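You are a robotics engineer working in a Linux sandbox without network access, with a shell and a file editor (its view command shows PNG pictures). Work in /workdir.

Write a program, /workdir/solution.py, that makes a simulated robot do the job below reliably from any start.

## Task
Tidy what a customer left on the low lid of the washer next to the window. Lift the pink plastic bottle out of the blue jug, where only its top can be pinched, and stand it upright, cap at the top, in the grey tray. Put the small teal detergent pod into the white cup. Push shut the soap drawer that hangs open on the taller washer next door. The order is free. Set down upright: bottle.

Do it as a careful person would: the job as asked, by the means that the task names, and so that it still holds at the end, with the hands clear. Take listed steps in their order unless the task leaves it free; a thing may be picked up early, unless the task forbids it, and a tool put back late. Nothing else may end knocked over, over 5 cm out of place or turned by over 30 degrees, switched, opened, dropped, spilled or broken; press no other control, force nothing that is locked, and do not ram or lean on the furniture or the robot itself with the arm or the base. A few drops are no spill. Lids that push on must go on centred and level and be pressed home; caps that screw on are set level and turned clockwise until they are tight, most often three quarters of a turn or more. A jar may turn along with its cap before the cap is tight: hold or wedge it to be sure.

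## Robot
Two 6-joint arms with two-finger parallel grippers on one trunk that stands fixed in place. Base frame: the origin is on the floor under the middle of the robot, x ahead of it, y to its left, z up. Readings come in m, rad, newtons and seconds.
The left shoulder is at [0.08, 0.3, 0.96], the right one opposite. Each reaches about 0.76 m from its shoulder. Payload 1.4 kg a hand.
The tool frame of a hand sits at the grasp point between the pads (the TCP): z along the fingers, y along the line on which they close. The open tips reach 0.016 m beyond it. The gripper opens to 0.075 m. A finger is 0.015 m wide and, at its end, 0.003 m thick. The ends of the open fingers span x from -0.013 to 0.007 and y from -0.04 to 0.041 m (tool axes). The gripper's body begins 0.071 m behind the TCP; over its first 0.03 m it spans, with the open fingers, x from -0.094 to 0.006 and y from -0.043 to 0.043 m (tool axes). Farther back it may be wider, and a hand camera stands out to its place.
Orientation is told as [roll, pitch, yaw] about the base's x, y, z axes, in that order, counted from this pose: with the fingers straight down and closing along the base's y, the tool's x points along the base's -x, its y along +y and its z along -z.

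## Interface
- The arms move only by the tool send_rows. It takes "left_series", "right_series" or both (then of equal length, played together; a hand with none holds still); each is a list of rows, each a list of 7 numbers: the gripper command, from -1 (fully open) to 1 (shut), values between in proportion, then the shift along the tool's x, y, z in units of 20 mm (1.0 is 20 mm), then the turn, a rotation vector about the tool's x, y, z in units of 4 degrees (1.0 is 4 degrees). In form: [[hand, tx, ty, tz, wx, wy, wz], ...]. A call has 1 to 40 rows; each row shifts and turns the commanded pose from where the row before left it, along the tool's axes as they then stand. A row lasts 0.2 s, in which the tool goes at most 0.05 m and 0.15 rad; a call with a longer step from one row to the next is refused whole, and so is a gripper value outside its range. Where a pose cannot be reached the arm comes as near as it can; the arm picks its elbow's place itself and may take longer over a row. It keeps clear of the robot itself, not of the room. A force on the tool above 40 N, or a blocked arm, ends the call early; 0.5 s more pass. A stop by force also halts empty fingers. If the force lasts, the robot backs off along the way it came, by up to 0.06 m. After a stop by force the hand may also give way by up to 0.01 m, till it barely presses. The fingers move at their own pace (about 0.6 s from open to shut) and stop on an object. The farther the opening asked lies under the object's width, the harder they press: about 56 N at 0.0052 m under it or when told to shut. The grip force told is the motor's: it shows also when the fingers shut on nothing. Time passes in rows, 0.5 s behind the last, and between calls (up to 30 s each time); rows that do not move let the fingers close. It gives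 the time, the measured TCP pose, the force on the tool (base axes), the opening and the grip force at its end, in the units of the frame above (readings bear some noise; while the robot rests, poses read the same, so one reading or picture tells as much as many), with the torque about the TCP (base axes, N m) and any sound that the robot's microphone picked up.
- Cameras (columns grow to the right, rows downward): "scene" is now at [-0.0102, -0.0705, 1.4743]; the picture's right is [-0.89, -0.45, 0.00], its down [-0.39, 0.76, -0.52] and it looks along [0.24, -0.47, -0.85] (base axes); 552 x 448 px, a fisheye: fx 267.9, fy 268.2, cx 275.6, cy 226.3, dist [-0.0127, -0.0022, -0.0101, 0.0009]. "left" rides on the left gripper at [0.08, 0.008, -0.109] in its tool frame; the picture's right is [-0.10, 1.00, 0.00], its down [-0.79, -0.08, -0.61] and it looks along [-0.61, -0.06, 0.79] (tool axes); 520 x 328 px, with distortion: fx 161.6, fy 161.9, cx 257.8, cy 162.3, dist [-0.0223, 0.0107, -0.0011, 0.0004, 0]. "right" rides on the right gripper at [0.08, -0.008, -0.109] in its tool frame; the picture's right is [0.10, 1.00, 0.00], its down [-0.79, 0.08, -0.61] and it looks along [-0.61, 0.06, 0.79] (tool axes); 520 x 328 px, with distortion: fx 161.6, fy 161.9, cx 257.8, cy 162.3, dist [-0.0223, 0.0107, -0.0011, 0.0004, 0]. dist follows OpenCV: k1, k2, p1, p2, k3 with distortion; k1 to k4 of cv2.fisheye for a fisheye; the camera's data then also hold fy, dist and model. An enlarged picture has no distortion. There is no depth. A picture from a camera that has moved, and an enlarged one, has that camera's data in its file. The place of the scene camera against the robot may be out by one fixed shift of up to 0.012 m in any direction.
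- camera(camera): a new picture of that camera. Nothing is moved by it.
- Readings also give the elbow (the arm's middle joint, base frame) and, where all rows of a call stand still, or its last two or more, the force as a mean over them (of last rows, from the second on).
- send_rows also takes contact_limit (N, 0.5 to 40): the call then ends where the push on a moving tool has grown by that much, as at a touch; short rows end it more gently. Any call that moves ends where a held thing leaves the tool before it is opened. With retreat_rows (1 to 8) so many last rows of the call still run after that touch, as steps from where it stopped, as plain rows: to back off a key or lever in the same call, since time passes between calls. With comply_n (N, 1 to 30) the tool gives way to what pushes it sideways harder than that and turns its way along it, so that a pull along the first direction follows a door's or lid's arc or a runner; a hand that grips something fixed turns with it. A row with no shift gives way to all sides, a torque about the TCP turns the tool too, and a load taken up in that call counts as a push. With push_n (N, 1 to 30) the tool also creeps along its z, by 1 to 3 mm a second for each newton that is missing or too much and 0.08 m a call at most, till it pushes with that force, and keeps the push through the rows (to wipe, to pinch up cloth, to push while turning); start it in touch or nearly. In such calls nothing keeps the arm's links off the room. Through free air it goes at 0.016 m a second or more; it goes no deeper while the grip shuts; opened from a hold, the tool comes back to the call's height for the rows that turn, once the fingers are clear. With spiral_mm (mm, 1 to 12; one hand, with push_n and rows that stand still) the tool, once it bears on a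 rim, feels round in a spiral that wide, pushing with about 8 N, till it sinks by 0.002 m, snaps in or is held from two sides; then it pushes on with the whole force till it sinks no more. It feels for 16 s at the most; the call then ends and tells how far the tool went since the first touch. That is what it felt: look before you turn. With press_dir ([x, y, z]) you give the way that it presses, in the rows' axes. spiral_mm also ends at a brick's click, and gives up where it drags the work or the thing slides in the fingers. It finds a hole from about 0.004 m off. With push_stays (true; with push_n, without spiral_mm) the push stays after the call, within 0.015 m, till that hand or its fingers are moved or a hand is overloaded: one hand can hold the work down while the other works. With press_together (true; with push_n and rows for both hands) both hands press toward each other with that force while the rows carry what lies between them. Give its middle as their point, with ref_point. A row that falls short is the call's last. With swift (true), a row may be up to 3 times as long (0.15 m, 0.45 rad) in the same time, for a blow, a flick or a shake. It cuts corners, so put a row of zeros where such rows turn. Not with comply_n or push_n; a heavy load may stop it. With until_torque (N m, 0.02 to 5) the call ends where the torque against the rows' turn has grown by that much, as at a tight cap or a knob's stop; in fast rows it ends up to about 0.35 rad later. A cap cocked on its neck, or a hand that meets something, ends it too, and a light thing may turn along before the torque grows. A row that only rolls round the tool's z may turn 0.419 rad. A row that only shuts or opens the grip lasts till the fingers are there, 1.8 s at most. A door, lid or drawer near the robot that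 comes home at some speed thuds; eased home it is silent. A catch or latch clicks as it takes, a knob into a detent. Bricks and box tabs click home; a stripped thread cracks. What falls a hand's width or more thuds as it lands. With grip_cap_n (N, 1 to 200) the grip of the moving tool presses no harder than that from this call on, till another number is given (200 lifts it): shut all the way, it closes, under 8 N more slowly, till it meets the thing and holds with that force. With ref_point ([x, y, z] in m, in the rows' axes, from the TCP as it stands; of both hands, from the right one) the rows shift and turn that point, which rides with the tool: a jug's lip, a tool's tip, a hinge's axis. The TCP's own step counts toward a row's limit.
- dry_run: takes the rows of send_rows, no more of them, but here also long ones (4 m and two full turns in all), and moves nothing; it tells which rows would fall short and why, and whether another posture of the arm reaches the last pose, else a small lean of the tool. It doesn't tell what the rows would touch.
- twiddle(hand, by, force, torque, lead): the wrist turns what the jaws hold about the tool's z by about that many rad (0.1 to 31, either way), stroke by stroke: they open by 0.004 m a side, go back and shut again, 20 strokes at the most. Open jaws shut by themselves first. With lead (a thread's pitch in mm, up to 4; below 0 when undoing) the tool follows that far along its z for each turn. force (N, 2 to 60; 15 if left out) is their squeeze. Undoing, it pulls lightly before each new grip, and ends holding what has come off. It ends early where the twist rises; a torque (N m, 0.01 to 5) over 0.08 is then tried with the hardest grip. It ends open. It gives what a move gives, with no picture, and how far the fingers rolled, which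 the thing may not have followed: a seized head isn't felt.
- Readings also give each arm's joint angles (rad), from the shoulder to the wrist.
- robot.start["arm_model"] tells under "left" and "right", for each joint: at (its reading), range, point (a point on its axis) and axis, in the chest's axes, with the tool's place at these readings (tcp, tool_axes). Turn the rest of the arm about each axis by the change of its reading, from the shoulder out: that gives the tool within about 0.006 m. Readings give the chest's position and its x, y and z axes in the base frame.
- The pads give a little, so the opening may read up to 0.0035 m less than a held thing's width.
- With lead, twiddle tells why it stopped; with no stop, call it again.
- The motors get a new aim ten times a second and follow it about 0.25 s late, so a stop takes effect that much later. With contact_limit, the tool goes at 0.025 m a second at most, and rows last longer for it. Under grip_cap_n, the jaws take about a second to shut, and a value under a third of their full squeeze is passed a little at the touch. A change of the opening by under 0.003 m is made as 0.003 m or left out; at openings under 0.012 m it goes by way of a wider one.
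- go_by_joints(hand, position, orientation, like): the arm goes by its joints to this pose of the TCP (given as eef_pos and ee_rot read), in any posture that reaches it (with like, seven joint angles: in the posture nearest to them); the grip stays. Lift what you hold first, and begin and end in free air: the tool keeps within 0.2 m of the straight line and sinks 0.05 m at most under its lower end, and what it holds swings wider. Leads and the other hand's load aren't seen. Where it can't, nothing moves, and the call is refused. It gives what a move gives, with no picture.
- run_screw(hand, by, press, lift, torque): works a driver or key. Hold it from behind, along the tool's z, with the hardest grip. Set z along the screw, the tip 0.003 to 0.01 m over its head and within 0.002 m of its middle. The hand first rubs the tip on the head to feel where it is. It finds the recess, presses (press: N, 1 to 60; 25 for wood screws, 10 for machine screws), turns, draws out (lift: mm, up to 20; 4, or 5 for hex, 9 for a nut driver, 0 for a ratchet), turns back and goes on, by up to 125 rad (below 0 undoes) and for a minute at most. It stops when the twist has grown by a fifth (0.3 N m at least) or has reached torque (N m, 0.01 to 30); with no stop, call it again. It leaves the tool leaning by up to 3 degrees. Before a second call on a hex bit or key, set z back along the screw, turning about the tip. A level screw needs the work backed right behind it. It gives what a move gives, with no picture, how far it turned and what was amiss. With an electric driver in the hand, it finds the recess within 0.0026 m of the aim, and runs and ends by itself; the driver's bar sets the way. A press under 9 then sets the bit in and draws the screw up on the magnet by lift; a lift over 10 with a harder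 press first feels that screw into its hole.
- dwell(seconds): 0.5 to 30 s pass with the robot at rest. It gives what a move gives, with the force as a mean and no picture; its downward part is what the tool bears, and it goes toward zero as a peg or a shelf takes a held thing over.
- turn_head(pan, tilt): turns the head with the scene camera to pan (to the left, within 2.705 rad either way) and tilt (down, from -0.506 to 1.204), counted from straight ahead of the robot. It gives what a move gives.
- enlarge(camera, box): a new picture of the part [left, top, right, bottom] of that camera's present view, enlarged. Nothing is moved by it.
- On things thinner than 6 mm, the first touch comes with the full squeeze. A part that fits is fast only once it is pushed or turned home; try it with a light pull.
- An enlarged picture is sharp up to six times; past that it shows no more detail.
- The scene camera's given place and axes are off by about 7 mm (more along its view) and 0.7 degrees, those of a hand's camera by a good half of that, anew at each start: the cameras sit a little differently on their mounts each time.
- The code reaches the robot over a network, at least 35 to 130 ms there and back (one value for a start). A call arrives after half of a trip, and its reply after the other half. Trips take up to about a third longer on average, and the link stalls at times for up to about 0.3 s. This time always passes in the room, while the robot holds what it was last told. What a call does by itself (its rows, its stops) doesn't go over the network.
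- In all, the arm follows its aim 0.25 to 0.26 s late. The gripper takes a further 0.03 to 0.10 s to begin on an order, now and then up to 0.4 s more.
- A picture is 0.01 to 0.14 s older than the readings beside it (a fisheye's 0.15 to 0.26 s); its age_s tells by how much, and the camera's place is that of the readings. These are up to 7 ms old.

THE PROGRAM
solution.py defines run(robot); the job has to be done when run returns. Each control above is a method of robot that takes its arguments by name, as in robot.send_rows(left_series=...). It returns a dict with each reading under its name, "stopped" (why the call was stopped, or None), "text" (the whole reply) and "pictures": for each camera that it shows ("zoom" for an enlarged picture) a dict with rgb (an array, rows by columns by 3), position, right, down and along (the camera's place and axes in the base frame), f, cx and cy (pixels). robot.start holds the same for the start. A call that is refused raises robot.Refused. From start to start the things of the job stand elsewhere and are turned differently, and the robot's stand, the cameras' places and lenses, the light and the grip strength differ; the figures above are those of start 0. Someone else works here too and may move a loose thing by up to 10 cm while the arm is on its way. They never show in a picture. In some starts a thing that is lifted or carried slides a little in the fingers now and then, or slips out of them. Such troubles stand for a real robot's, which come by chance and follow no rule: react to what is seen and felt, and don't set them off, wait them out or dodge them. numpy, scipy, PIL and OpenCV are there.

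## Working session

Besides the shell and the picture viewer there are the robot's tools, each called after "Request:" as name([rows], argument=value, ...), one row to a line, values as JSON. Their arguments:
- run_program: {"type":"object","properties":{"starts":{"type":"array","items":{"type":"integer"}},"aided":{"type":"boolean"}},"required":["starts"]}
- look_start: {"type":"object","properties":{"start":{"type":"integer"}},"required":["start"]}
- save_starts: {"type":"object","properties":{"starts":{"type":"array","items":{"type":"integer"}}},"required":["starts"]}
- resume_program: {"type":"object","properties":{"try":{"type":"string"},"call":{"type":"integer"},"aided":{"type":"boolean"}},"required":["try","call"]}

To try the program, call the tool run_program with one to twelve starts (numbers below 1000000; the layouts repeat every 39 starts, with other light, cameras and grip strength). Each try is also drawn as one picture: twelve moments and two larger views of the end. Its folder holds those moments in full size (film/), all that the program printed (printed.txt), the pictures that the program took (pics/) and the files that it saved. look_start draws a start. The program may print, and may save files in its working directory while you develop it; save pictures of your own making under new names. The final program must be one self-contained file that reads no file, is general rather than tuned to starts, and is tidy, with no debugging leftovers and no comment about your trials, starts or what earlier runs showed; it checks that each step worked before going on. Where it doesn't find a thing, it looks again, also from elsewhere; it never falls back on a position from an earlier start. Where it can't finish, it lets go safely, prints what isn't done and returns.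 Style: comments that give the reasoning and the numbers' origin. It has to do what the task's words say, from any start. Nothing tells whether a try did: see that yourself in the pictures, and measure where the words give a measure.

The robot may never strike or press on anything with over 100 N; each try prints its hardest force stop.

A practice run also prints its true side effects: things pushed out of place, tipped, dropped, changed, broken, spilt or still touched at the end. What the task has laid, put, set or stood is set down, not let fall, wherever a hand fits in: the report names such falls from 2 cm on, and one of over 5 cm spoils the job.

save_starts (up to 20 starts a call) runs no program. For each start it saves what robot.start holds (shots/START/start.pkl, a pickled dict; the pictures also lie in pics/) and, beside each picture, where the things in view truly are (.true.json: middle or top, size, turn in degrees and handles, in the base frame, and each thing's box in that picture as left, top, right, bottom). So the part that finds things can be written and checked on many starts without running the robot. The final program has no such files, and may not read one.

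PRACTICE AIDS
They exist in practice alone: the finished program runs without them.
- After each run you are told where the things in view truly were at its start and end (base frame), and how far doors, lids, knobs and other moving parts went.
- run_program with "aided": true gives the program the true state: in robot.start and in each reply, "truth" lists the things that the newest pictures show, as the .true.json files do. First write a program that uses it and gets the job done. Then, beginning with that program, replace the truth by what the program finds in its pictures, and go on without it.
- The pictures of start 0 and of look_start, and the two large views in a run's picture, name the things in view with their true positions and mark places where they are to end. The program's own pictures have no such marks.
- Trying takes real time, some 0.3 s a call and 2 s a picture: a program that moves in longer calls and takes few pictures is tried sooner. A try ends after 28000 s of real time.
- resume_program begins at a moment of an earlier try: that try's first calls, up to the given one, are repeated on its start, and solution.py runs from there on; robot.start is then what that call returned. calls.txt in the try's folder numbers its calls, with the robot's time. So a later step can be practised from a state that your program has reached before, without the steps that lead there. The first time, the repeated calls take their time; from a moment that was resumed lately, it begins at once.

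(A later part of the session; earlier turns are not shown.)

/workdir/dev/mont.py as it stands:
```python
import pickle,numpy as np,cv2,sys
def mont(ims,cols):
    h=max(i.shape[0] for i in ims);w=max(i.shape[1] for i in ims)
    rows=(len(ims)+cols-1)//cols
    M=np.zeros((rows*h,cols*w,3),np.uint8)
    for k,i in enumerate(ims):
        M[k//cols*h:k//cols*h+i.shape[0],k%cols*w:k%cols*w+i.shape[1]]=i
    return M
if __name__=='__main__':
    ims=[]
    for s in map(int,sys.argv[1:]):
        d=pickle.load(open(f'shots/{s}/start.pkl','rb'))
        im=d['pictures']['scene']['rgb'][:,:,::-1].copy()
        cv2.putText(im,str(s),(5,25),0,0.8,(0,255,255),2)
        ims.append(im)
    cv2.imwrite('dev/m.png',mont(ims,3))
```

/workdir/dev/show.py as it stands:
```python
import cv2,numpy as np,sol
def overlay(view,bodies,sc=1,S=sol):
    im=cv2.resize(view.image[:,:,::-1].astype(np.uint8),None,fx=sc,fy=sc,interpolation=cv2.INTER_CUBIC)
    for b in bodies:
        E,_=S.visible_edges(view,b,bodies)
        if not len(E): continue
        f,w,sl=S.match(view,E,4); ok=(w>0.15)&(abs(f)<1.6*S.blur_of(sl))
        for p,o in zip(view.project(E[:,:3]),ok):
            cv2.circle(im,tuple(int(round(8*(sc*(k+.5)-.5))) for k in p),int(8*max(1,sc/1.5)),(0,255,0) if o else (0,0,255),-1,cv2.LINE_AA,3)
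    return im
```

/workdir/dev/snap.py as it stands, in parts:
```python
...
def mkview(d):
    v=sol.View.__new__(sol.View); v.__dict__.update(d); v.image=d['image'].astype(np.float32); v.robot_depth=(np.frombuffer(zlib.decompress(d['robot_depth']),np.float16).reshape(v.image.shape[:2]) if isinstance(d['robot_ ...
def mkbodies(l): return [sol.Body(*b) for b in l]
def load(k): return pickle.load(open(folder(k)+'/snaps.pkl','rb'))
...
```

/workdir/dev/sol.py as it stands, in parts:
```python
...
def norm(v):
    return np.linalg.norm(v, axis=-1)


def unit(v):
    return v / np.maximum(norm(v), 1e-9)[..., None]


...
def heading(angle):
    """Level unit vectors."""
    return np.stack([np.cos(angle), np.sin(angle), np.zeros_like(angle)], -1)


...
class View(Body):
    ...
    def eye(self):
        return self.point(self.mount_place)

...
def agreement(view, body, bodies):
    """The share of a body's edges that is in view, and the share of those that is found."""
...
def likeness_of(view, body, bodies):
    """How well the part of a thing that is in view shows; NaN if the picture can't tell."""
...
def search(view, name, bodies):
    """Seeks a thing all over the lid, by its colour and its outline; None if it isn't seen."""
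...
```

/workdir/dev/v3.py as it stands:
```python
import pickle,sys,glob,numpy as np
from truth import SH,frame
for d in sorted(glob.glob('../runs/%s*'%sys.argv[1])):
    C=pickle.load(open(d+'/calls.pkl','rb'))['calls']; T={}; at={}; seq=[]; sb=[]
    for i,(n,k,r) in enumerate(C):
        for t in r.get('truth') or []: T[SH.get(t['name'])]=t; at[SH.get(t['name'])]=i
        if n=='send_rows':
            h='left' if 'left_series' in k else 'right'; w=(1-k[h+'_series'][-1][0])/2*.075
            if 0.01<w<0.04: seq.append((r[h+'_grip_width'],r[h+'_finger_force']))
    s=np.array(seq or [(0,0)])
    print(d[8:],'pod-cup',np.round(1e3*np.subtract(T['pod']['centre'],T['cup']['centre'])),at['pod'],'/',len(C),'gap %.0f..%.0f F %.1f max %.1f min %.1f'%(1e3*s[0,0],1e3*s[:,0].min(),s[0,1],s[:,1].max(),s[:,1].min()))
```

Request:
run_program(starts=[392,398,401,402,403,404], aided=true)

```text
start 392: the program ran to its end; ended at 212 s after 139 calls; force stops 0; side effects: none; picture: runs/025_start392/film.png
truly, at the start (base frame, m): opened softener bottle middle [0.688, -0.144, 1.008], turned -87.0 degrees; counter catch tray middle [0.633, 0.095, 0.935], turned -77.0 degrees; detergent pod middle [0.689, -0.291, 0.914], turned 57.0 degrees; dosing cup middle [0.605, -0.396, 0.948], turned -33.0 degrees; washer 3 soap drawer middle [0.493, 0.3, 0.794], slid to 0.1 (shut 0.0, open 0.15); washer 3 stop key middle [0.539, 0.429, 0.934], slid to -0.0 (shut 0.0, open 0.003); washer 3 start key middle [0.536, 0.479, 0.934], slid to -0.0 (shut 0.0, open 0.003); washer 4 soap drawer middle [0.625, -0.385, 0.794], slid to 0.0 (shut 0.0, open 0.15); wringer drip jug middle [0.688, -0.144, 0.97], turned -87.0 degrees; lid middle [0.688, -0.144, 1.099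], turned -87.0 degrees; washer 4 door middle [0.563, -0.117, 0.572], turned to 0.0 degrees (shut 0.0, open 92.0); washer 3 door middle [0.532, 0.572, 0.572], turned to 0.0 degrees (shut 0.0, open 112.0)
truly, at the end (base frame, m): opened softener bottle middle [0.627, 0.094, 1.008], turned -67.0 degrees; counter catch tray middle [0.633, 0.095, 0.935], turned -77.0 degrees; dosing cup middle [0.593, -0.396, 0.948], turned -29.0 degrees; washer 3 soap drawer middle [0.593, 0.304, 0.794], slid to -0.0 (shut 0.0, open 0.15); washer 3 rinse key middle [0.529, 0.604, 0.927], slid to -0.0 (shut 0.0, open 0.003); washer 3 start key middle [0.536, 0.479, 0.934], slid to -0.0 (shut 0.0, open 0.003); washer 3 cold key middle [0.533, 0.638, 0.959], slid to -0.0 (shut 0.0, open 0.003); washer 3 quick key middle [0.528, 0.638, 0.927], slid to -0.0 (shut 0.0, open 0.003); washer 4 soap drawer middle [0.625, -0.385, 0.794], slid to 0.0 (shut 0.0, open 0.15); washer 3 warm key middle [0.531, 0.672, 0.959], slid to -0.0 (shut 0.0, open 0.003); washer 3 gentle key middle [0.526, 0.672, 0.927], slid to -0.0 (shut 0.0, open 0.003); washer 3 stop key middle [0.539, 0.429, 0.934], slid to -0.0 (shut 0.0, open 0.003); washer 3 hot key middle [0.53, 0.706, 0.959], slid to -0.0 (shut 0.0, open 0.003); washer 3 normal key middle [0.525, 0.706, 0.927], slid to -0.0 (shut 0.0, open 0.003); wringer drip jug middle [0.684, -0.145, 0.97], turned -87.0 degrees
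truly, parts that move: washer 3 soap drawer slides from 0 (shut) to 150 (open) mm: 100 at the start, -0 to 100 on the way, -0 at the end; washer 3 stop key slides from 0 (shut) to 3 (open) mm: -0 at the start, -0 to -0 on the way, -0 at the end; washer 3 start key slides from 0 (shut) to 3 (open) mm: -0 at the start, -0 to -0 on the way, -0 at the end; washer 4 soap drawer slides from 0 (shut) to 150 (open) mm: 0 at the start, 0 to 0 on the way, 0 at the end; washer 4 door turns from 0 (shut) to 92 (open) degrees: 0 at the start, 0 to 0 on the way, 0 at the end; washer 3 door turns from 0 (shut) to 112 (open) degrees: 0 at the start, 0 to 0 on the way, 0 at the end; washer 3 rinse key slides from 0 (shut) to 3 (open) mm: -0 at the start, -0 to -0 on the way, -0 at the end; washer 3 cold key slides from 0 (shut) to 3 (open) mm: -0 at the start, -0 to -0 on the way, -0 at the end
All done.

start 398: the program ran to its end; ended at 308 s after 239 calls; force stops 0; side effects: none; picture: runs/025_start398/film.png
truly, at the start (base frame, m): opened softener bottle middle [0.689, -0.235, 1.008], turned -96.0 degrees; counter catch tray middle [0.66, -0.033, 0.935], turned -99.0 degrees; dosing cup middle [0.576, -0.399, 0.948], turned -34.0 degrees; washer 3 soap drawer middle [0.556, 0.154, 0.794], slid to 0.1 (shut 0.0, open 0.15); washer 3 stop key middle [0.621, 0.275, 0.934], slid to -0.0 (shut 0.0, open 0.003); washer 3 start key middle [0.626, 0.325, 0.934], slid to -0.0 (shut 0.0, open 0.003); washer 3 rinse key middle [0.638, 0.449, 0.927], slid to -0.0 (shut 0.0, open 0.003); washer 3 quick key middle [0.642, 0.483, 0.927], slid to -0.0 (shut 0.0, open 0.003); wringer drip jug middle [0.689, -0.235, 0.97], turned -96.0 degrees; washer 4 soap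 drawer middle [0.582, -0.543, 0.794], slid to 0.0 (shut 0.0, open 0.15); washer 3 cold key middle [0.647, 0.482, 0.959], slid to -0.0 (shut 0.0, open 0.003); washer 3 gentle key middle [0.645, 0.517, 0.927], slid to -0.0 (shut 0.0, open 0.003); washer 3 warm key middle [0.651, 0.516, 0.959], slid to -0.0 (shut 0.0, open 0.003); washer 4 door middle [0.562, -0.269, 0.572], turned to 0.0 degrees (shut 0.0, open 92.0); washer 3 normal key middle [0.649, 0.551, 0.927], slid to -0.0 (shut 0.0, open 0.003); washer 3 hot key middle [0.654, 0.55, 0.959], slid to -0.0 (shut 0.0, open 0.003)
truly, at the end (base frame, m): opened softener bottle middle [0.649, -0.027, 1.008], turned -77.0 degrees; counter catch tray middle [0.66, -0.033, 0.935], turned -99.0 degrees; dosing cup middle [0.574, -0.4, 0.948], turned -30.0 degrees; washer 3 soap drawer middle [0.656, 0.143, 0.794], slid to 0.0 (shut 0.0, open 0.15); washer 3 rinse key middle [0.638, 0.449, 0.927], slid to -0.0 (shut 0.0, open 0.003); washer 3 start key middle [0.626, 0.325, 0.934], slid to -0.0 (shut 0.0, open 0.003); washer 3 cold key middle [0.647, 0.482, 0.959], slid to -0.0 (shut 0.0, open 0.003); washer 3 quick key middle [0.642, 0.483, 0.927], slid to -0.0 (shut 0.0, open 0.003); washer 3 warm key middle [0.651, 0.516, 0.959], slid to -0.0 (shut 0.0, open 0.003); washer 3 gentle key middle [0.645, 0.517, 0.927], slid to -0.0 (shut 0.0, open 0.003); washer 3 stop key middle [0.621, 0.275, 0.934], slid to -0.0 (shut 0.0, open 0.003); washer 3 hot key middle [0.654, 0.55, 0.959], slid to -0.0 (shut 0.0, open 0.003); washer 3 normal key middle [0.649, 0.551, 0.927], slid to -0.0 (shut 0.0, open 0.003); washer 4 soap drawer middle [0.582, -0.543, 0.794], slid to 0.0 (shut 0.0, open 0.15)
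truly, parts that move: washer 3 soap drawer slides from 0 (shut) to 150 (open) mm: 100 at the start, 0 to 100 on the way, 0 at the end; washer 3 stop key slides from 0 (shut) to 3 (open) mm: -0 at the start, -0 to -0 on the way, -0 at the end; washer 3 start key slides from 0 (shut) to 3 (open) mm: -0 at the start, -0 to -0 on the way, -0 at the end; washer 3 rinse key slides from 0 (shut) to 3 (open) mm: -0 at the start, -0 to -0 on the way, -0 at the end; washer 3 quick key slides from 0 (shut) to 3 (open) mm: -0 at the start, -0 to -0 on the way, -0 at the end; washer 4 soap drawer slides from 0 (shut) to 150 (open) mm: 0 at the start, 0 to 0 on the way, 0 at the end; washer 3 cold key slides from 0 (shut) to 3 (open) mm: -0 at the start, -0 to -0 on the way, -0 at the end; washer 3 gentle key slides from 0 (shut) to 3 (open) mm: -0 at the start, -0 to -0 on the way, -0 at the end
All done.

start 401: the program ran to its end; ended at 319 s after 219 calls; force stops 0; side effects: none; picture: runs/025_start401/film.png
truly, at the start (base frame, m): opened softener bottle middle [0.688, -0.144, 1.008], turned -86.0 degrees; counter catch tray middle [0.714, 0.061, 0.935], turned 23.0 degrees; detergent pod middle [0.719, -0.255, 0.914], turned 178.0 degrees; dosing cup middle [0.711, -0.334, 0.948], turned 159.0 degrees; washer 3 soap drawer middle [0.485, 0.274, 0.794], slid to 0.1 (shut 0.0, open 0.15); washer 3 stop key middle [0.527, 0.404, 0.934], slid to -0.0 (shut 0.0, open 0.003); washer 3 start key middle [0.524, 0.454, 0.934], slid to -0.0 (shut 0.0, open 0.003); washer 4 soap drawer middle [0.632, -0.408, 0.794], slid to 0.0 (shut 0.0, open 0.15); wringer drip jug middle [0.688, -0.144, 0.97], turned -86.0 degrees; washer 4 door middle [0.565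, -0.142, 0.572], turned to 0.0 degrees (shut 0.0, open 92.0); lid middle [0.688, -0.144, 1.099], turned -86.0 degrees; washer 3 door middle [0.517, 0.547, 0.572], turned to 0.0 degrees (shut 0.0, open 112.0)
truly, at the end (base frame, m): opened softener bottle middle [0.711, 0.027, 1.008], turned -74.0 degrees; counter catch tray middle [0.714, 0.061, 0.935], turned 23.0 degrees; detergent pod middle [0.704, -0.333, 0.931]; dosing cup middle [0.708, -0.334, 0.948], turned 158.0 degrees; washer 3 soap drawer middle [0.585, 0.281, 0.794], slid to 0.0 (shut 0.0, open 0.15); washer 3 start key middle [0.524, 0.454, 0.934], slid to -0.0 (shut 0.0, open 0.003); washer 3 rinse key middle [0.514, 0.579, 0.927], slid to -0.0 (shut 0.0, open 0.003); washer 3 cold key middle [0.517, 0.613, 0.959], slid to -0.0 (shut 0.0, open 0.003); washer 3 stop key middle [0.527, 0.404, 0.934], slid to -0.0 (shut 0.0, open 0.003); washer 3 quick key middle [0.512, 0.613, 0.927], slid to -0.0 (shut 0.0, open 0.003); washer 3 warm key middle [0.515, 0.647, 0.959], slid to -0.0 (shut 0.0, open 0.003); washer 3 gentle key middle [0.509, 0.647, 0.927], slid to -0.0 (shut 0.0, open 0.003); washer 3 hot key middle [0.512, 0.681, 0.959], slid to -0.0 (shut 0.0, open 0.003); washer 3 normal key middle [0.507, 0.681, 0.927], slid to -0.0 (shut 0.0, open 0.003); washer 4 soap drawer middle [0.632, -0.408, 0.794], slid to 0.0 (shut 0.0, open 0.15); washer 3 vault lock middle [0.533, 0.796, 0.93], turned to 0.0 degrees (shut 0.0, open 90.0)
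truly, parts that move: washer 3 soap drawer slides from 0 (shut) to 150 (open) mm: 100 at the start, 0 to 100 on the way, 0 at the end; washer 3 stop key slides from 0 (shut) to 3 (open) mm: -0 at the start, -0 to -0 on the way, -0 at the end; washer 3 start key slides from 0 (shut) to 3 (open) mm: -0 at the start, -0 to -0 on the way, -0 at the end; washer 4 soap drawer slides from 0 (shut) to 150 (open) mm: 0 at the start, 0 to 0 on the way, 0 at the end; washer 4 door turns from 0 (shut) to 92 (open) degrees: 0 at the start, 0 to 0 on the way, 0 at the end; washer 3 door turns from 0 (shut) to 112 (open) degrees: 0 at the start, 0 to 0 on the way, 0 at the end; washer 3 rinse key slides from 0 (shut) to 3 (open) mm: -0 at the start, -0 to -0 on the way, -0 at the end; washer 3 cold key slides from 0 (shut) to 3 (open) mm: -0 at the start, -0 to -0 on the way, -0 at the end
Looking again: not found: cup.
All done.

start 402: the program ran to its end; ended at 257 s after 170 calls; force stops 0; side effects: none; picture: runs/025_start402/film.png
truly, at the start (base frame, m): opened softener bottle middle [0.672, -0.115, 1.008], turned -91.0 degrees; counter catch tray middle [0.742, 0.103, 0.935], turned 174.0 degrees; detergent pod middle [0.688, -0.214, 0.914], turned 54.0 degrees; dosing cup middle [0.602, -0.434, 0.948], turned -4.0 degrees; washer 3 soap drawer middle [0.505, 0.289, 0.794], slid to 0.1 (shut 0.0, open 0.15); washer 3 stop key middle [0.558, 0.415, 0.934], slid to -0.0 (shut 0.0, open 0.003); washer 3 start key middle [0.559, 0.465, 0.934], slid to -0.0 (shut 0.0, open 0.003); washer 4 soap drawer middle [0.593, -0.403, 0.794], slid to 0.0 (shut 0.0, open 0.15); washer 3 rinse key middle [0.56, 0.59, 0.927], slid to -0.0 (shut 0.0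, open 0.003); wringer drip jug middle [0.672, -0.115, 0.97], turned -91.0 degrees; washer 3 quick key middle [0.561, 0.624, 0.927], slid to -0.0 (shut 0.0, open 0.003); washer 4 door middle [0.548, -0.132, 0.572], turned to 0.0 degrees (shut 0.0, open 92.0); lid middle [0.672, -0.115, 1.099], turned -91.0 degrees; washer 3 door middle [0.56, 0.558, 0.572], turned to 0.0 degrees (shut 0.0, open 112.0)
truly, at the end (base frame, m): opened softener bottle middle [0.742, 0.089, 1.008], turned -66.0 degrees; counter catch tray middle [0.742, 0.103, 0.935], turned 174.0 degrees; dosing cup middle [0.606, -0.435, 0.948], turned -5.0 degrees; washer 3 soap drawer middle [0.605, 0.287, 0.794], slid to -0.0 (shut 0.0, open 0.15); washer 3 start key middle [0.559, 0.465, 0.934], slid to -0.0 (shut 0.0, open 0.003); washer 3 stop key middle [0.558, 0.415, 0.934], slid to -0.0 (shut 0.0, open 0.003); washer 3 rinse key middle [0.56, 0.59, 0.927], slid to -0.0 (shut 0.0, open 0.003); washer 4 soap drawer middle [0.593, -0.403, 0.794], slid to 0.0 (shut 0.0, open 0.15); washer 3 cold key middle [0.566, 0.624, 0.959], slid to -0.0 (shut 0.0, open 0.003); washer 3 quick key middle [0.561, 0.624, 0.927], slid to -0.0 (shut 0.0, open 0.003); washer 3 warm key middle [0.567, 0.658, 0.959], slid to -0.0 (shut 0.0, open 0.003); washer 3 gentle key middle [0.561, 0.658, 0.927], slid to -0.0 (shut 0.0, open 0.003); washer 3 hot key middle [0.567, 0.692, 0.959], slid to -0.0 (shut 0.0, open 0.003); washer 3 normal key middle [0.562, 0.692, 0.927], slid to -0.0 (shut 0.0, open 0.003); wringer drip jug middle [0.67, -0.113, 0.97], turned -91.0 degrees
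truly, parts that move: washer 3 soap drawer slides from 0 (shut) to 150 (open) mm: 100 at the start, -0 to 100 on the way, -0 at the end; washer 3 stop key slides from 0 (shut) to 3 (open) mm: -0 at the start, -0 to -0 on the way, -0 at the end; washer 3 start key slides from 0 (shut) to 3 (open) mm: -0 at the start, -0 to -0 on the way, -0 at the end; washer 4 soap drawer slides from 0 (shut) to 150 (open) mm: 0 at the start, 0 to 0 on the way, 0 at the end; washer 3 rinse key slides from 0 (shut) to 3 (open) mm: -0 at the start, -0 to -0 on the way, -0 at the end; washer 3 quick key slides from 0 (shut) to 3 (open) mm: -0 at the start, -0 to -0 on the way, -0 at the end; washer 4 door turns from 0 (shut) to 92 (open) degrees: 0 at the start, 0 to 0 on the way, 0 at the end; washer 3 door turns from 0 (shut) to 112 (open) degrees: 0 at the start, 0 to 0 on the way, 0 at the end
Looking again: not found: pod.
All done.

start 403: the program ran to its end; ended at 216 s after 149 calls; force stops 0; side effects: none; picture: runs/025_start403/film.png
truly, at the start (base frame, m): opened softener bottle middle [0.687, -0.116, 1.008], turned -90.0 degrees; counter catch tray middle [0.704, 0.079, 0.935], turned -23.0 degrees; detergent pod middle [0.6, -0.189, 0.914], turned -23.0 degrees; dosing cup middle [0.693, -0.394, 0.948], turned 34.0 degrees; washer 3 soap drawer middle [0.513, 0.281, 0.794], slid to 0.1 (shut 0.0, open 0.15); washer 3 stop key middle [0.564, 0.409, 0.934], slid to -0.0 (shut 0.0, open 0.003); washer 3 start key middle [0.564, 0.459, 0.934], slid to -0.0 (shut 0.0, open 0.003); washer 4 soap drawer middle [0.614, -0.408, 0.794], slid to 0.0 (shut 0.0, open 0.15); washer 3 rinse key middle [0.563, 0.584, 0.927], slid to -0.0 (shut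 0.0, open 0.003); wringer drip jug middle [0.687, -0.116, 0.97], turned -90.0 degrees; washer 3 quick key middle [0.563, 0.618, 0.927], slid to -0.0 (shut 0.0, open 0.003); washer 4 door middle [0.564, -0.138, 0.572], turned to 0.0 degrees (shut 0.0, open 92.0); lid middle [0.687, -0.116, 1.099], turned -90.0 degrees; washer 3 door middle [0.564, 0.552, 0.572], turned to 0.0 degrees (shut 0.0, open 112.0)
truly, at the end (base frame, m): opened softener bottle middle [0.684, 0.054, 1.008], turned -77.0 degrees; counter catch tray middle [0.704, 0.079, 0.935], turned -23.0 degrees; detergent pod middle [0.688, -0.393, 0.931]; dosing cup middle [0.692, -0.394, 0.948], turned 33.0 degrees; washer 3 soap drawer middle [0.613, 0.282, 0.794], slid to -0.0 (shut 0.0, open 0.15); washer 3 start key middle [0.564, 0.459, 0.934], slid to -0.0 (shut 0.0, open 0.003); washer 3 stop key middle [0.564, 0.409, 0.934], slid to -0.0 (shut 0.0, open 0.003); washer 3 rinse key middle [0.563, 0.584, 0.927], slid to -0.0 (shut 0.0, open 0.003); washer 3 cold key middle [0.568, 0.618, 0.959], slid to -0.0 (shut 0.0, open 0.003); washer 3 quick key middle [0.563, 0.618, 0.927], slid to -0.0 (shut 0.0, open 0.003); washer 3 warm key middle [0.568, 0.652, 0.959], slid to -0.0 (shut 0.0, open 0.003); washer 3 gentle key middle [0.563, 0.652, 0.927], slid to -0.0 (shut 0.0, open 0.003); washer 3 hot key middle [0.568, 0.686, 0.959], slid to -0.0 (shut 0.0, open 0.003); washer 3 normal key middle [0.563, 0.686, 0.927], slid to -0.0 (shut 0.0, open 0.003); washer 4 soap drawer middle [0.614, -0.408, 0.794], slid to 0.0 (shut 0.0, open 0.15)
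truly, parts that move: washer 3 soap drawer slides from 0 (shut) to 150 (open) mm: 100 at the start, -0 to 100 on the way, -0 at the end; washer 3 stop key slides from 0 (shut) to 3 (open) mm: -0 at the start, -0 to -0 on the way, -0 at the end; washer 3 start key slides from 0 (shut) to 3 (open) mm: -0 at the start, -0 to -0 on the way, -0 at the end; washer 4 soap drawer slides from 0 (shut) to 150 (open) mm: 0 at the start, 0 to 0 on the way, 0 at the end; washer 3 rinse key slides from 0 (shut) to 3 (open) mm: -0 at the start, -0 to -0 on the way, -0 at the end; washer 3 quick key slides from 0 (shut) to 3 (open) mm: -0 at the start, -0 to -0 on the way, -0 at the end; washer 4 door turns from 0 (shut) to 92 (open) degrees: 0 at the start, 0 to 0 on the way, 0 at the end; washer 3 door turns from 0 (shut) to 112 (open) degrees: 0 at the start, 0 to 0 on the way, 0 at the end
All done.

start 404: the program ran to its end; ended at 427 s after 326 calls; force stops 0; side effects: none; picture: runs/025_start404/film.png
truly, at the start (base frame, m): opened softener bottle middle [0.676, -0.202, 1.008], turned -89.0 degrees; counter catch tray middle [0.73, 0.072, 0.935], turned 174.0 degrees; dosing cup middle [0.59, -0.379, 0.948], turned 84.0 degrees; washer 3 soap drawer middle [0.492, 0.276, 0.794], slid to 0.1 (shut 0.0, open 0.15); washer 3 stop key middle [0.54, 0.404, 0.934], slid to -0.0 (shut 0.0, open 0.003); washer 3 start key middle [0.539, 0.454, 0.934], slid to -0.0 (shut 0.0, open 0.003); washer 4 soap drawer middle [0.607, -0.412, 0.794], slid to 0.0 (shut 0.0, open 0.15); wringer drip jug middle [0.676, -0.202, 0.97], turned -89.0 degrees; washer 3 rinse key middle [0.535, 0.579, 0.927], slid to -0.0 (shut 0.0, open 0.003); lid middle [0.676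, -0.202, 1.099], turned -89.0 degrees; washer 4 door middle [0.552, -0.143, 0.572], turned to 0.0 degrees (shut 0.0, open 92.0); washer 3 door middle [0.536, 0.547, 0.572], turned to 0.0 degrees (shut 0.0, open 112.0)
truly, at the end (base frame, m): opened softener bottle middle [0.714, 0.038, 1.008], turned -70.0 degrees; counter catch tray middle [0.73, 0.072, 0.935], turned 174.0 degrees; dosing cup middle [0.585, -0.378, 0.948], turned 82.0 degrees; washer 3 soap drawer middle [0.592, 0.278, 0.794], slid to -0.0 (shut 0.0, open 0.15); washer 3 start key middle [0.539, 0.454, 0.934], slid to -0.0 (shut 0.0, open 0.003); washer 3 rinse key middle [0.535, 0.579, 0.927], slid to -0.0 (shut 0.0, open 0.003); washer 3 stop key middle [0.54, 0.404, 0.934], slid to -0.0 (shut 0.0, open 0.003); washer 3 cold key middle [0.539, 0.613, 0.959], slid to -0.0 (shut 0.0, open 0.003); washer 3 quick key middle [0.534, 0.613, 0.927], slid to -0.0 (shut 0.0, open 0.003); washer 3 warm key middle [0.539, 0.647, 0.959], slid to -0.0 (shut 0.0, open 0.003); washer 3 gentle key middle [0.533, 0.647, 0.927], slid to -0.0 (shut 0.0, open 0.003); washer 3 hot key middle [0.538, 0.681, 0.959], slid to -0.0 (shut 0.0, open 0.003); washer 3 normal key middle [0.533, 0.681, 0.927], slid to -0.0 (shut 0.0, open 0.003); washer 4 soap drawer middle [0.607, -0.412, 0.794], slid to 0.0 (shut 0.0, open 0.15); wringer drip jug middle [0.671, -0.203, 0.97], turned -89.0 degrees; washer 3 vault lock middle [0.564, 0.795, 0.93], turned to 0.0 degrees (shut 0.0, open 90.0)
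truly, parts that move: washer 3 soap drawer slides from 0 (shut) to 150 (open) mm: 100 at the start, -0 to 100 on the way, -0 at the end; washer 3 stop key slides from 0 (shut) to 3 (open) mm: -0 at the start, -0 to -0 on the way, -0 at the end; washer 3 start key slides from 0 (shut) to 3 (open) mm: -0 at the start, -0 to -0 on the way, -0 at the end; washer 4 soap drawer slides from 0 (shut) to 150 (open) mm: 0 at the start, 0 to 0 on the way, 0 at the end; washer 3 rinse key slides from 0 (shut) to 3 (open) mm: -0 at the start, -0 to -0 on the way, -0 at the end; washer 4 door turns from 0 (shut) to 92 (open) degrees: 0 at the start, 0 to 0 on the way, 0 at the end; washer 3 door turns from 0 (shut) to 112 (open) degrees: 0 at the start, 0 to 0 on the way, 0 at the end; washer 3 cold key slides from 0 (shut) to 3 (open) mm: -0 at the start, -0 to -0 on the way, -0 at the end
Looking again: the fingers got no proper hold of the pod.
All done.
```

```bash
cd /workdir/dev; grep -h 'stand error' ../runs/025*/log.txt | sed 's/.*error//; s/  */ /g' | tr '\n' ';'; echo; python v3.py 025; for s in 401 402 404; do echo "# $s"; grep -E '==|!!|TRUTH|text' ../runs/025_start$s/log.txt | grep -v 'changed by as much' | sed 's/  */ /g; s/^ *\([0-9]*\) [0-9.]*/\1/; s/TRUTH //; s/== //; s/\. / /g' | cut -c1-60 | tr '\n' '|'; echo; done
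```

```text
 [ 22. 114.] -7.3; [3. 8.] 0.1; [-5. 19.] -0.7; [-2. 2.] -0.0; [-6. 8.] 0.4; [-6. 4.] 0.3; [ 1. -1.] -0.4; [1. 7.] -0.6; [ -4. -11.] -0.1; [ 2. -11.] -0.1; [-0. -2.] 0.1; [-2. -3.] 0.1;
025_start392 pod-cup [ -3.   0. -19.] 138 / 139 gap 27..26 F 3.6 max 3.6 min 2.0
025_start398 pod-cup [  0.   1. -20.] 238 / 239 gap 28..28 F 2.5 max 2.9 min 1.5
025_start401 pod-cup [ -4.   1. -17.] 218 / 219 gap 28..28 F 5.1 max 5.1 min 2.5
025_start402 pod-cup [  3.   0. -20.] 169 / 170 gap 29..24 F 0.9 max 3.2 min 0.9
025_start403 pod-cup [ -4.   1. -17.] 148 / 149 gap 26..26 F 3.0 max 3.0 min 1.4
025_start404 pod-cup [  2.  -2. -17.] 325 / 326 gap 28..20 F 0.0 max 4.3 min 0.0
# 401
10 shut_drawer|35 put_pod_in_cup|35 make_way|35 drag_pod|65 pod [-14 -1 1.] None|68 pod [-26 -1 0.] None|69 pod [-18 -1 0.] None|71 pod [-22 -1 0.] None|72 pod [-18 0 0.] None|79 move_bottle|105 stand|126 put_pod_in_cup|163 !! Trouble('not found: cup')|167 put_pod_in_cup|186 text: stopped in row 1 (right hand): the held thing left|215 look_down|
# 402
10 shut_drawer|38 put_pod_in_cup|48 pod [-95 -17 0.] 0|53 !! Trouble('not found: pod')|56 move_bottle|92 stand|124 put_pod_in_cup|139 text: stopped in row 1 (right hand): the held thing left|164 cup [ 4 -2 0.] 0|166 look_down|
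# 404
11 shut_drawer|33 put_pod_in_cup|33 make_way|33 move_cup|60 cup [-1 0 6.] 1|62 cup [0 0 7.] 1|63 cup [ 0 0 13.] 1|63 stand|64 cup [ 7 67 16.] 2|65 cup [ 0 3 -16.] 0|68 cup [ 2 2 -19.] 0|70 cup [-1 1 -7.] 0|80 move_bottle|95 jug [-4 0 0.] 0|105 stand|132 put_pod_in_cup|147 pod [46 3 0.] None|150 !! Trouble('the fingers got no proper hold of the pod')|155 put_pod_in_cup|155 make_way|155 drag_pod|207 pod [-10 -3 0.] None|215 put_pod_in_cup|236 text: stopped in row 1 (right hand): the held thing left|238 text: stopped in row 1 (right hand): the held thing left|260 look_down|265 put_pod_in_cup|265 press_pod_in|283 look_down|288 move_cup|307 cup [-2 0 5.] 1|308 cup [1 1 4.] 0|309 cup [ 2 0 13.] 0|310 cup [-1 0 8.] 0|310 stand|311 cup [ -7 -66 16.] 1|312 cup [ 0 -1 -17.] 0|315 cup [ -2 1 -19.] 0|317 cup [-1 0 -8.] 1|
```

```bash
cd /workdir/dev; f(){ awk -v a=$2 -v b=$3 '$1>=a&&$1<=b' ../runs/025_start$1/log.txt | grep -v -E 'through_mouth|look right|search (jug|tray)' | sed 's/  */ /g; s/^ *\([0-9]*\) [0-9.]*/\1/; s/lead.*gap/gap/; s/\(jug\|tray\|bott\|draw\) [^;]*; //g' | cut -c1-130; }; f 404 140 150; f 404 196 240; echo; f 401 158 166
```

```text
140 glide right n3 at [ 0.097 -0.259 0.945] p45 b0.53 err [ 1.1 -0.1 0.1] gap 0.0643 0.1
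141 #36 right pod 100/76 e[1 0 1]; cup 94/29 e[-2 2 0]; wash 9/89
141 search cup ok None
144 glide right n3 at [ 0.111 -0.253 0.929] p45 b0.48 err [ 0.6 -0.5 0.2] gap 0.0643 0.0
145 #37 right pod 100/80 e[1 0 1]; cup 94/66 e[-2 2 0]; wash 6/92
146 glide right n1 at [ 0.117 -0.251 0.924] p45 b0.38 err [ 0.1 -0.5 1.4] gap 0.0643 0.0
147 TRUTH pod [46. 3. 0.] None
147 grip right n1 at [ 0.117 -0.251 0.923] p45 b0.35 err gap 0.0275 0.0
150 grip right n1 at [ 0.116 -0.252 0.924] p45 b0.34 err gap 0.064 0.1
150 !! Trouble('the fingers got no proper hold of the pod')
196 glide right n7 at [ 0.148 -0.262 0.93 ] p39 b0.59 err [ 2.3 -2.4 3.8] gap 0.0 34.2
203 glide right n7 at [ 0.142 -0.268 0.928] p39 b0.64 err [ 2.1 -1.8 1.8] gap 0.0 34.6
206 glide right n3 at [ 0.134 -0.273 0.928] p38 b0.70 err [ 0.3 -0.6 1.8] gap 0.0 34.8
207 TRUTH pod [-10. -3. 0.] None
210 glide right n4 at [ 0.13 -0.273 0.953] p40 b0.71 err [-0.1 -0.9 0.7] gap 0.0 35.0
211 glide right n1 at [ 0.123 -0.271 1.003] p43 b0.69 err [ 1.5 -0.1 1.6] gap 0.0 34.6
212 grip right n1 at [ 0.124 -0.27 1.005] p43 b0.69 err gap 0.064 0.1
214 travel right n2 at [-0.245 -0.28 1.017] p63 b2.32 err [-0.1 0.3 -0.7] gap 0.064 0.1
215 search cup ok None
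215 search pod ok None
215 #43 head cup 100/67 e[-2 2 0]; pod 100/85 e[ 5 -1 1]; wash 46/93
215 == put_pod_in_cup
216 grip right n1 at [-0.245 -0.28 1.017] p63 b2.32 err gap 0.064 0.0
218 travel right n2 at [ 0.111 -0.272 0.99 ] p51 b0.62 err [0.7 0.7 2.9] gap 0.064 0.0
219 search cup ok None
219 search pod ok None
219 #44 head cup 100/65 e[-2 2 0]; pod 40/83 e[ 4 -1 1]; wash 46/94
220 #45 right cup 65/93 e[-2 2 0]; pod 100/77 e[ 4 -1 1]; wash 14/96
224 glide right n4 at [ 0.131 -0.266 0.944] p49 b0.55 err [-0.2 -0.1 -1.3] gap 0.064 0.0
225 #46 right cup 35/68 e[-2 2 0]; pod 100/63 e[ 4 -1 1]; wash 15/100
229 glide right n4 at [ 0.14 -0.266 0.928] p48 b0.49 err [ 1. -0.3 -0.8] gap 0.064 0.1
230 #47 right cup 21/24 e[-2 2 0]; pod 100/63 e[ 4 -1 1]; wash 16/100
233 glide right n3 at [ 0.143 -0.266 0.921] p48 b0.52 err [ 0.3 0.3 -0.8] gap 0.064 0.1
234 grip right n1 at [ 0.145 -0.266 0.922] p49 b0.52 err gap 0.0282 4.0
236 text: stopped in row 1 (right hand): the held thing left the tool; the commanded pose is now the measured one
238 text: stopped in row 1 (right hand): the held thing left the tool; the commanded pose is now the measured one
240 glide right n6 at [ 0.137 -0.265 0.928] p48 b0.54 err [-2. 0.6 -1. ] gap 0.0282 3.0

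158 travel right n2 at [ 0.008 -0.1 0.985] p50 b1.10 err [-1.5 -0.2 -2.8] gap 0.0643 0.1
159 #36 head pod 2/0 e[1 1 1]; wash 43/94
160 #37 right cup 85/59 e[-76 68 0]; pod 38/59 e[1 1 1]; wash 8/96
162 glide right n2 at [ 0.029 -0.112 0.946] p49 b1.09 err [ 0.9 -0.6 0.5] gap 0.0643 0.1
163 #38 right cup 86/28 e[-76 68 0]; pod 30/33 e[1 1 1]; wash 6/77
163 search cup NONE None
163 !! Trouble('not found: cup')
164 glide right n1 at [ 0.013 -0.101 0.979] p50 b1.09 err [ 3.4 -1.3 -8.4] gap 0.0643 0.2
166 travel right n2 at [-0.255 -0.211 1.004] p63 b2.31 err [-1.6 0.2 -1.1] gap 0.0643 0.1
```

```bash
cd /workdir/dev; f(){ awk -v a=$2 -v b=$3 '$1>=a&&$1<=b' ../runs/025_start$1/log.txt | grep -E '#|search (cup|pod)' | sed 's/  */ /g; s/^ *\([0-9]*\) [0-9.]*/\1/; s/lead.*gap/gap/; s/\(tray\|bott\|draw\) [^;]*; //g' | cut -c1-130; }; f 401 126 160; python snap.py 3 0.9 025_start404:37 025_start401:30,31,32,37,38
```

```text
126 search cup ok None
126 search pod ok None
126 #28 head jug 100/99 e[3 0 0]; cup 100/77 e[ 0 2 -1]; pod 100/77 e[1 1 1]; wash 48/94
130 search pod ok None
130 #29 head jug 100/98 e[3 0 0]; pod 32/66 e[1 1 1]; wash 46/94
131 #30 right jug 60/92 e[3 0 0]; cup 62/43 e[ 0 2 -1]; pod 100/85 e[1 1 1]; wash 19/95
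131 search cup NONE None
134 #31 right jug 62/92 e[3 0 0]; cup 48/54 e[ 0 2 -1]; pod 100/87 e[1 1 1]; wash 12/94
134 search cup NONE None
141 #32 right jug 50/100 e[3 0 0]; cup 48/44 e[ 0 2 -1]; pod 100/78 e[1 1 1]; wash 9/89
141 search cup ok None
145 #33 right jug 62/94 e[3 0 0]; cup 65/26 e[-5 23 -1]; pod 100/87 e[1 1 1]; wash 12/94
145 search cup ok None
151 #34 right jug 62/86 e[3 0 0]; cup 48/71 e[-4 1 -1]; pod 100/87 e[1 1 1]; wash 12/94
155 #35 right jug 50/97 e[3 0 0]; cup 44/46 e[-4 1 -1]; pod 100/76 e[1 1 1]; wash 8/94
155 search cup ok None
159 #36 head jug 65/99 e[3 0 0]; pod 2/0 e[1 1 1]; wash 43/94
160 #37 right jug 80/91 e[3 0 0]; cup 85/59 e[-76 68 0]; pod 38/59 e[1 1 1]; wash 8/96
```

View /workdir/dev/m.png

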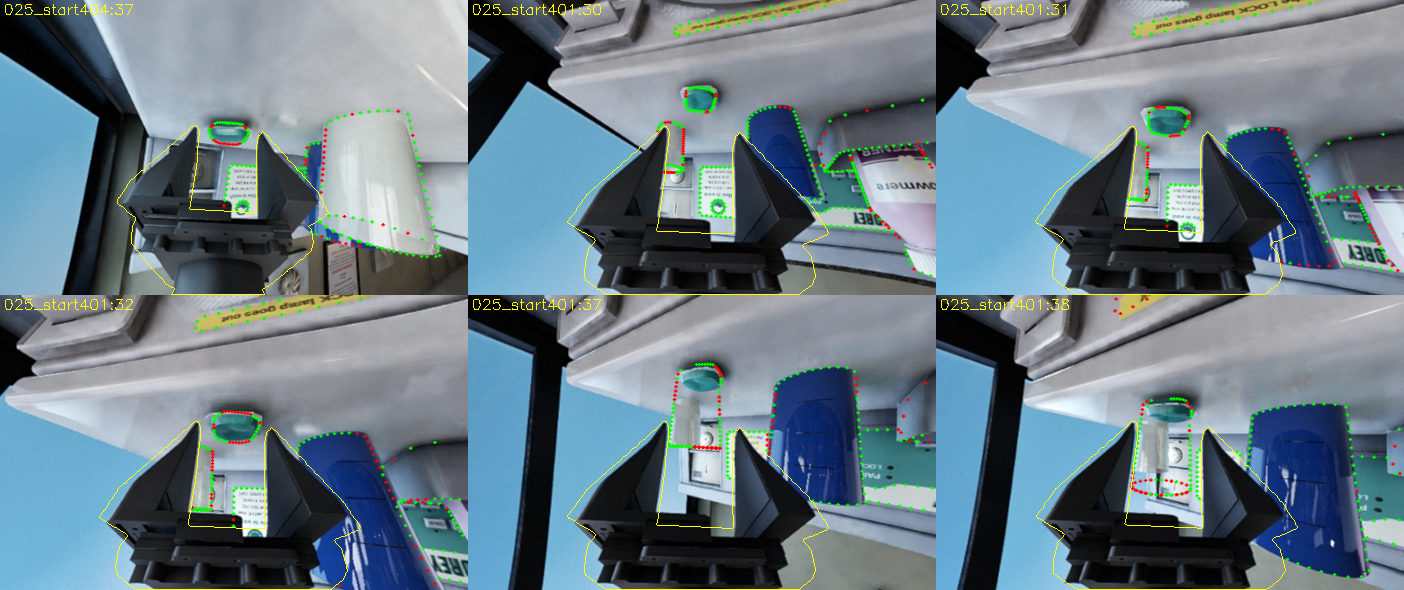

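```bash
cd /workdir/dev; cat > y7.py <<'EOF'
# searches in all hand views: true and false finds, with the known thing in place or displaced
import pickle,glob,sys,numpy as np,sol
from sol import *
from snap import mkview,mkbodies
def one(d):
    o=[]; rng=np.random.default_rng(0)
    for i,s in enumerate(pickle.load(open(d,'rb'))):
        if s['tag'] in('left','right') and s['F'] and 'bottle' not in s['held']:
            v=mkview(s['view']); F=s['F']
            if v.eye[1]>0.3: continue
            for n in('cup','pod'):
                B=mkbodies(s['bodies']); c=[b for b in B if b.name==n]
                if not c or n in s['held'] or n not in s['T']: continue
                c=c[0]; t=F[0].T@(np.array(s['T'][n]['centre'])-F[1])
                if np.hypot(*(c.place-t)[:2])>.008: c.place[:2]=t[:2]
                for moved in(0,1):
                    if moved: c.place=c.place+rng.uniform(.03,.1)*heading(rng.uniform(0,6.28))
                    a=agreement(v,c,B)
                    if a[0]<.25 or a[1]>.65 or c.place[0]<0.02: continue
                    b=search(v,n,B)
                    o.append((d[8:-10]+':%d'%i,n,moved,*a,likeness_of(v,c,B),*((np.hypot(*(b.place-t)[:2]),*agreement(v,b,B),norm(np.cross(b.place-c.place,unit(c.place-v.eye)))) if b else (np.nan,)*4),unit(v.eye-t)[2]))
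    return o
if __name__=='__main__':
    from multiprocessing import Pool
    R=sum(Pool(2).map(one,[d for d in sorted(glob.glob('../runs/*/snaps.pkl')) if d[8:11]>='016' and d[8:11] not in('020','021') and '024_start392' not in d],1),[])
    pickle.dump(R,open('finds.pkl','wb'))
EOF
time OMP_NUM_THREADS=1 python -W ignore y7.py; cat > y8.py <<'EOF'
import pickle,numpy as np
R=pickle.load(open('finds.pkl','rb')); np.set_printoptions(precision=2,suppress=True,linewidth=200)
for n in('cup','pod'):
  for m in(0,1):
    L=[r for r in R if r[1]==n and r[2]==m]; A=np.array([r[3:] for r in L]); e=A[:,3]
    acc=(A[:,5]>A[:,1]+.1)&(A[:,6]>.008)
    print(n,'moved',m,len(A),'none',np.isnan(e).sum(),'accepted true',(acc&(e<.012)).sum(),'false',(acc&(e>=.012)).sum())
    if m: print('  true: shown',np.percentile(A[acc&(e<.012),4],[5,25,50]),'found',np.percentile(A[acc&(e<.012),5],[5,25,50]),'old',np.percentile(A[acc&(e<.012),1],[50,75,95]))
    for k in np.where(acc&(e>=.012))[0][:10]: print('   ',L[k][0],A[k])
EOF
python y8.py
```

```text
cup moved 0 153 none 49 accepted true 0 false 3
    017_start1:49 [0.44 0.37 0.21 0.03 0.56 0.8  0.02 0.21]
    025_start401:32 [0.47 0.44 0.4  0.02 0.65 0.63 0.02 0.13]
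    025_start401:35 [0.44 0.46 0.46 0.1  0.61 0.67 0.04 0.13]
cup moved 1 435 none 213 accepted true 163 false 54
  true: shown [0.56 0.76 0.95] found [0.56 0.69 0.8 ] old [0.13 0.24 0.41]
    016_start30:41 [0.79 0.21 0.2  0.05 0.69 0.67 0.03 0.11]
    016_start30:42 [ 0.81  0.25  0.19  0.03  0.84  0.52  0.03 -0.04]
    016_start31:14 [0.49 0.53 0.48 0.06 0.51 0.68 0.01 0.21]
    016_start31:15 [0.54 0.24 0.16 0.07 0.61 0.65 0.04 0.14]
    016_start35:34 [1.   0.37 0.25 0.06 1.   0.57 0.02 0.16]
    016_start74:32 [1.   0.27 0.22 0.07 1.   0.59 0.02 0.18]
    017_start1:11 [1.   0.44 0.38 0.06 1.   0.68 0.02 0.2 ]
    017_start1:13 [1.   0.23 0.17 0.13 0.9  0.66 0.04 0.03]
    017_start1:49 [0.81 0.19 0.12 0.03 0.56 0.8  0.02 0.21]
    017_start1:60 [1.   0.2  0.16 0.04 1.   0.52 0.01 0.02]
pod moved 0 65 none 2 accepted true 0 false 3
    018_start87:2 [1.   0.48 0.3  0.02 1.   0.86 0.01 0.36]
    018_start91:2 [1.   0.37 0.27 0.03 1.   0.71 0.01 0.38]
    022_start204:2 [1.   0.32 0.2  0.03 1.   0.79 0.01 0.37]
pod moved 1 237 none 60 accepted true 145 false 31
  true: shown [0.75 1.   1.  ] found [0.61 0.71 0.78] old [0.05 0.12 0.23]
    016_start30:38 [1.   0.34 0.13 0.03 1.   0.53 0.01 0.28]
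    016_start30:39 [0.93 0.15 0.05 0.02 0.9  0.6  0.05 0.25]
    016_start35:14 [0.9  0.14 0.04 0.04 1.   0.47 0.01 0.3 ]
    016_start74:12 [0.9  0.2  0.06 0.04 1.   0.46 0.01 0.3 ]
    017_start1:18 [1.   0.14 0.1  0.06 1.   0.54 0.02 0.1 ]
    017_start53:17 [0.53 0.33 0.13 0.03 1.   0.62 0.03 0.07]
    017_start53:18 [1.   0.42 0.31 0.09 1.   0.55 0.01 0.06]
    017_start53:37 [0.68 0.04 0.01 0.04 0.75 0.49 0.05 0.24]
    018_start101:44 [1.   0.1  0.03 0.02 1.   0.52 0.05 0.15]
    018_start84:29 [0.4  0.11 0.04 0.02 1.   0.43 0.06 0.36]
real	1m30.914s
user	2m49.302s
sys	0m2.577s
```

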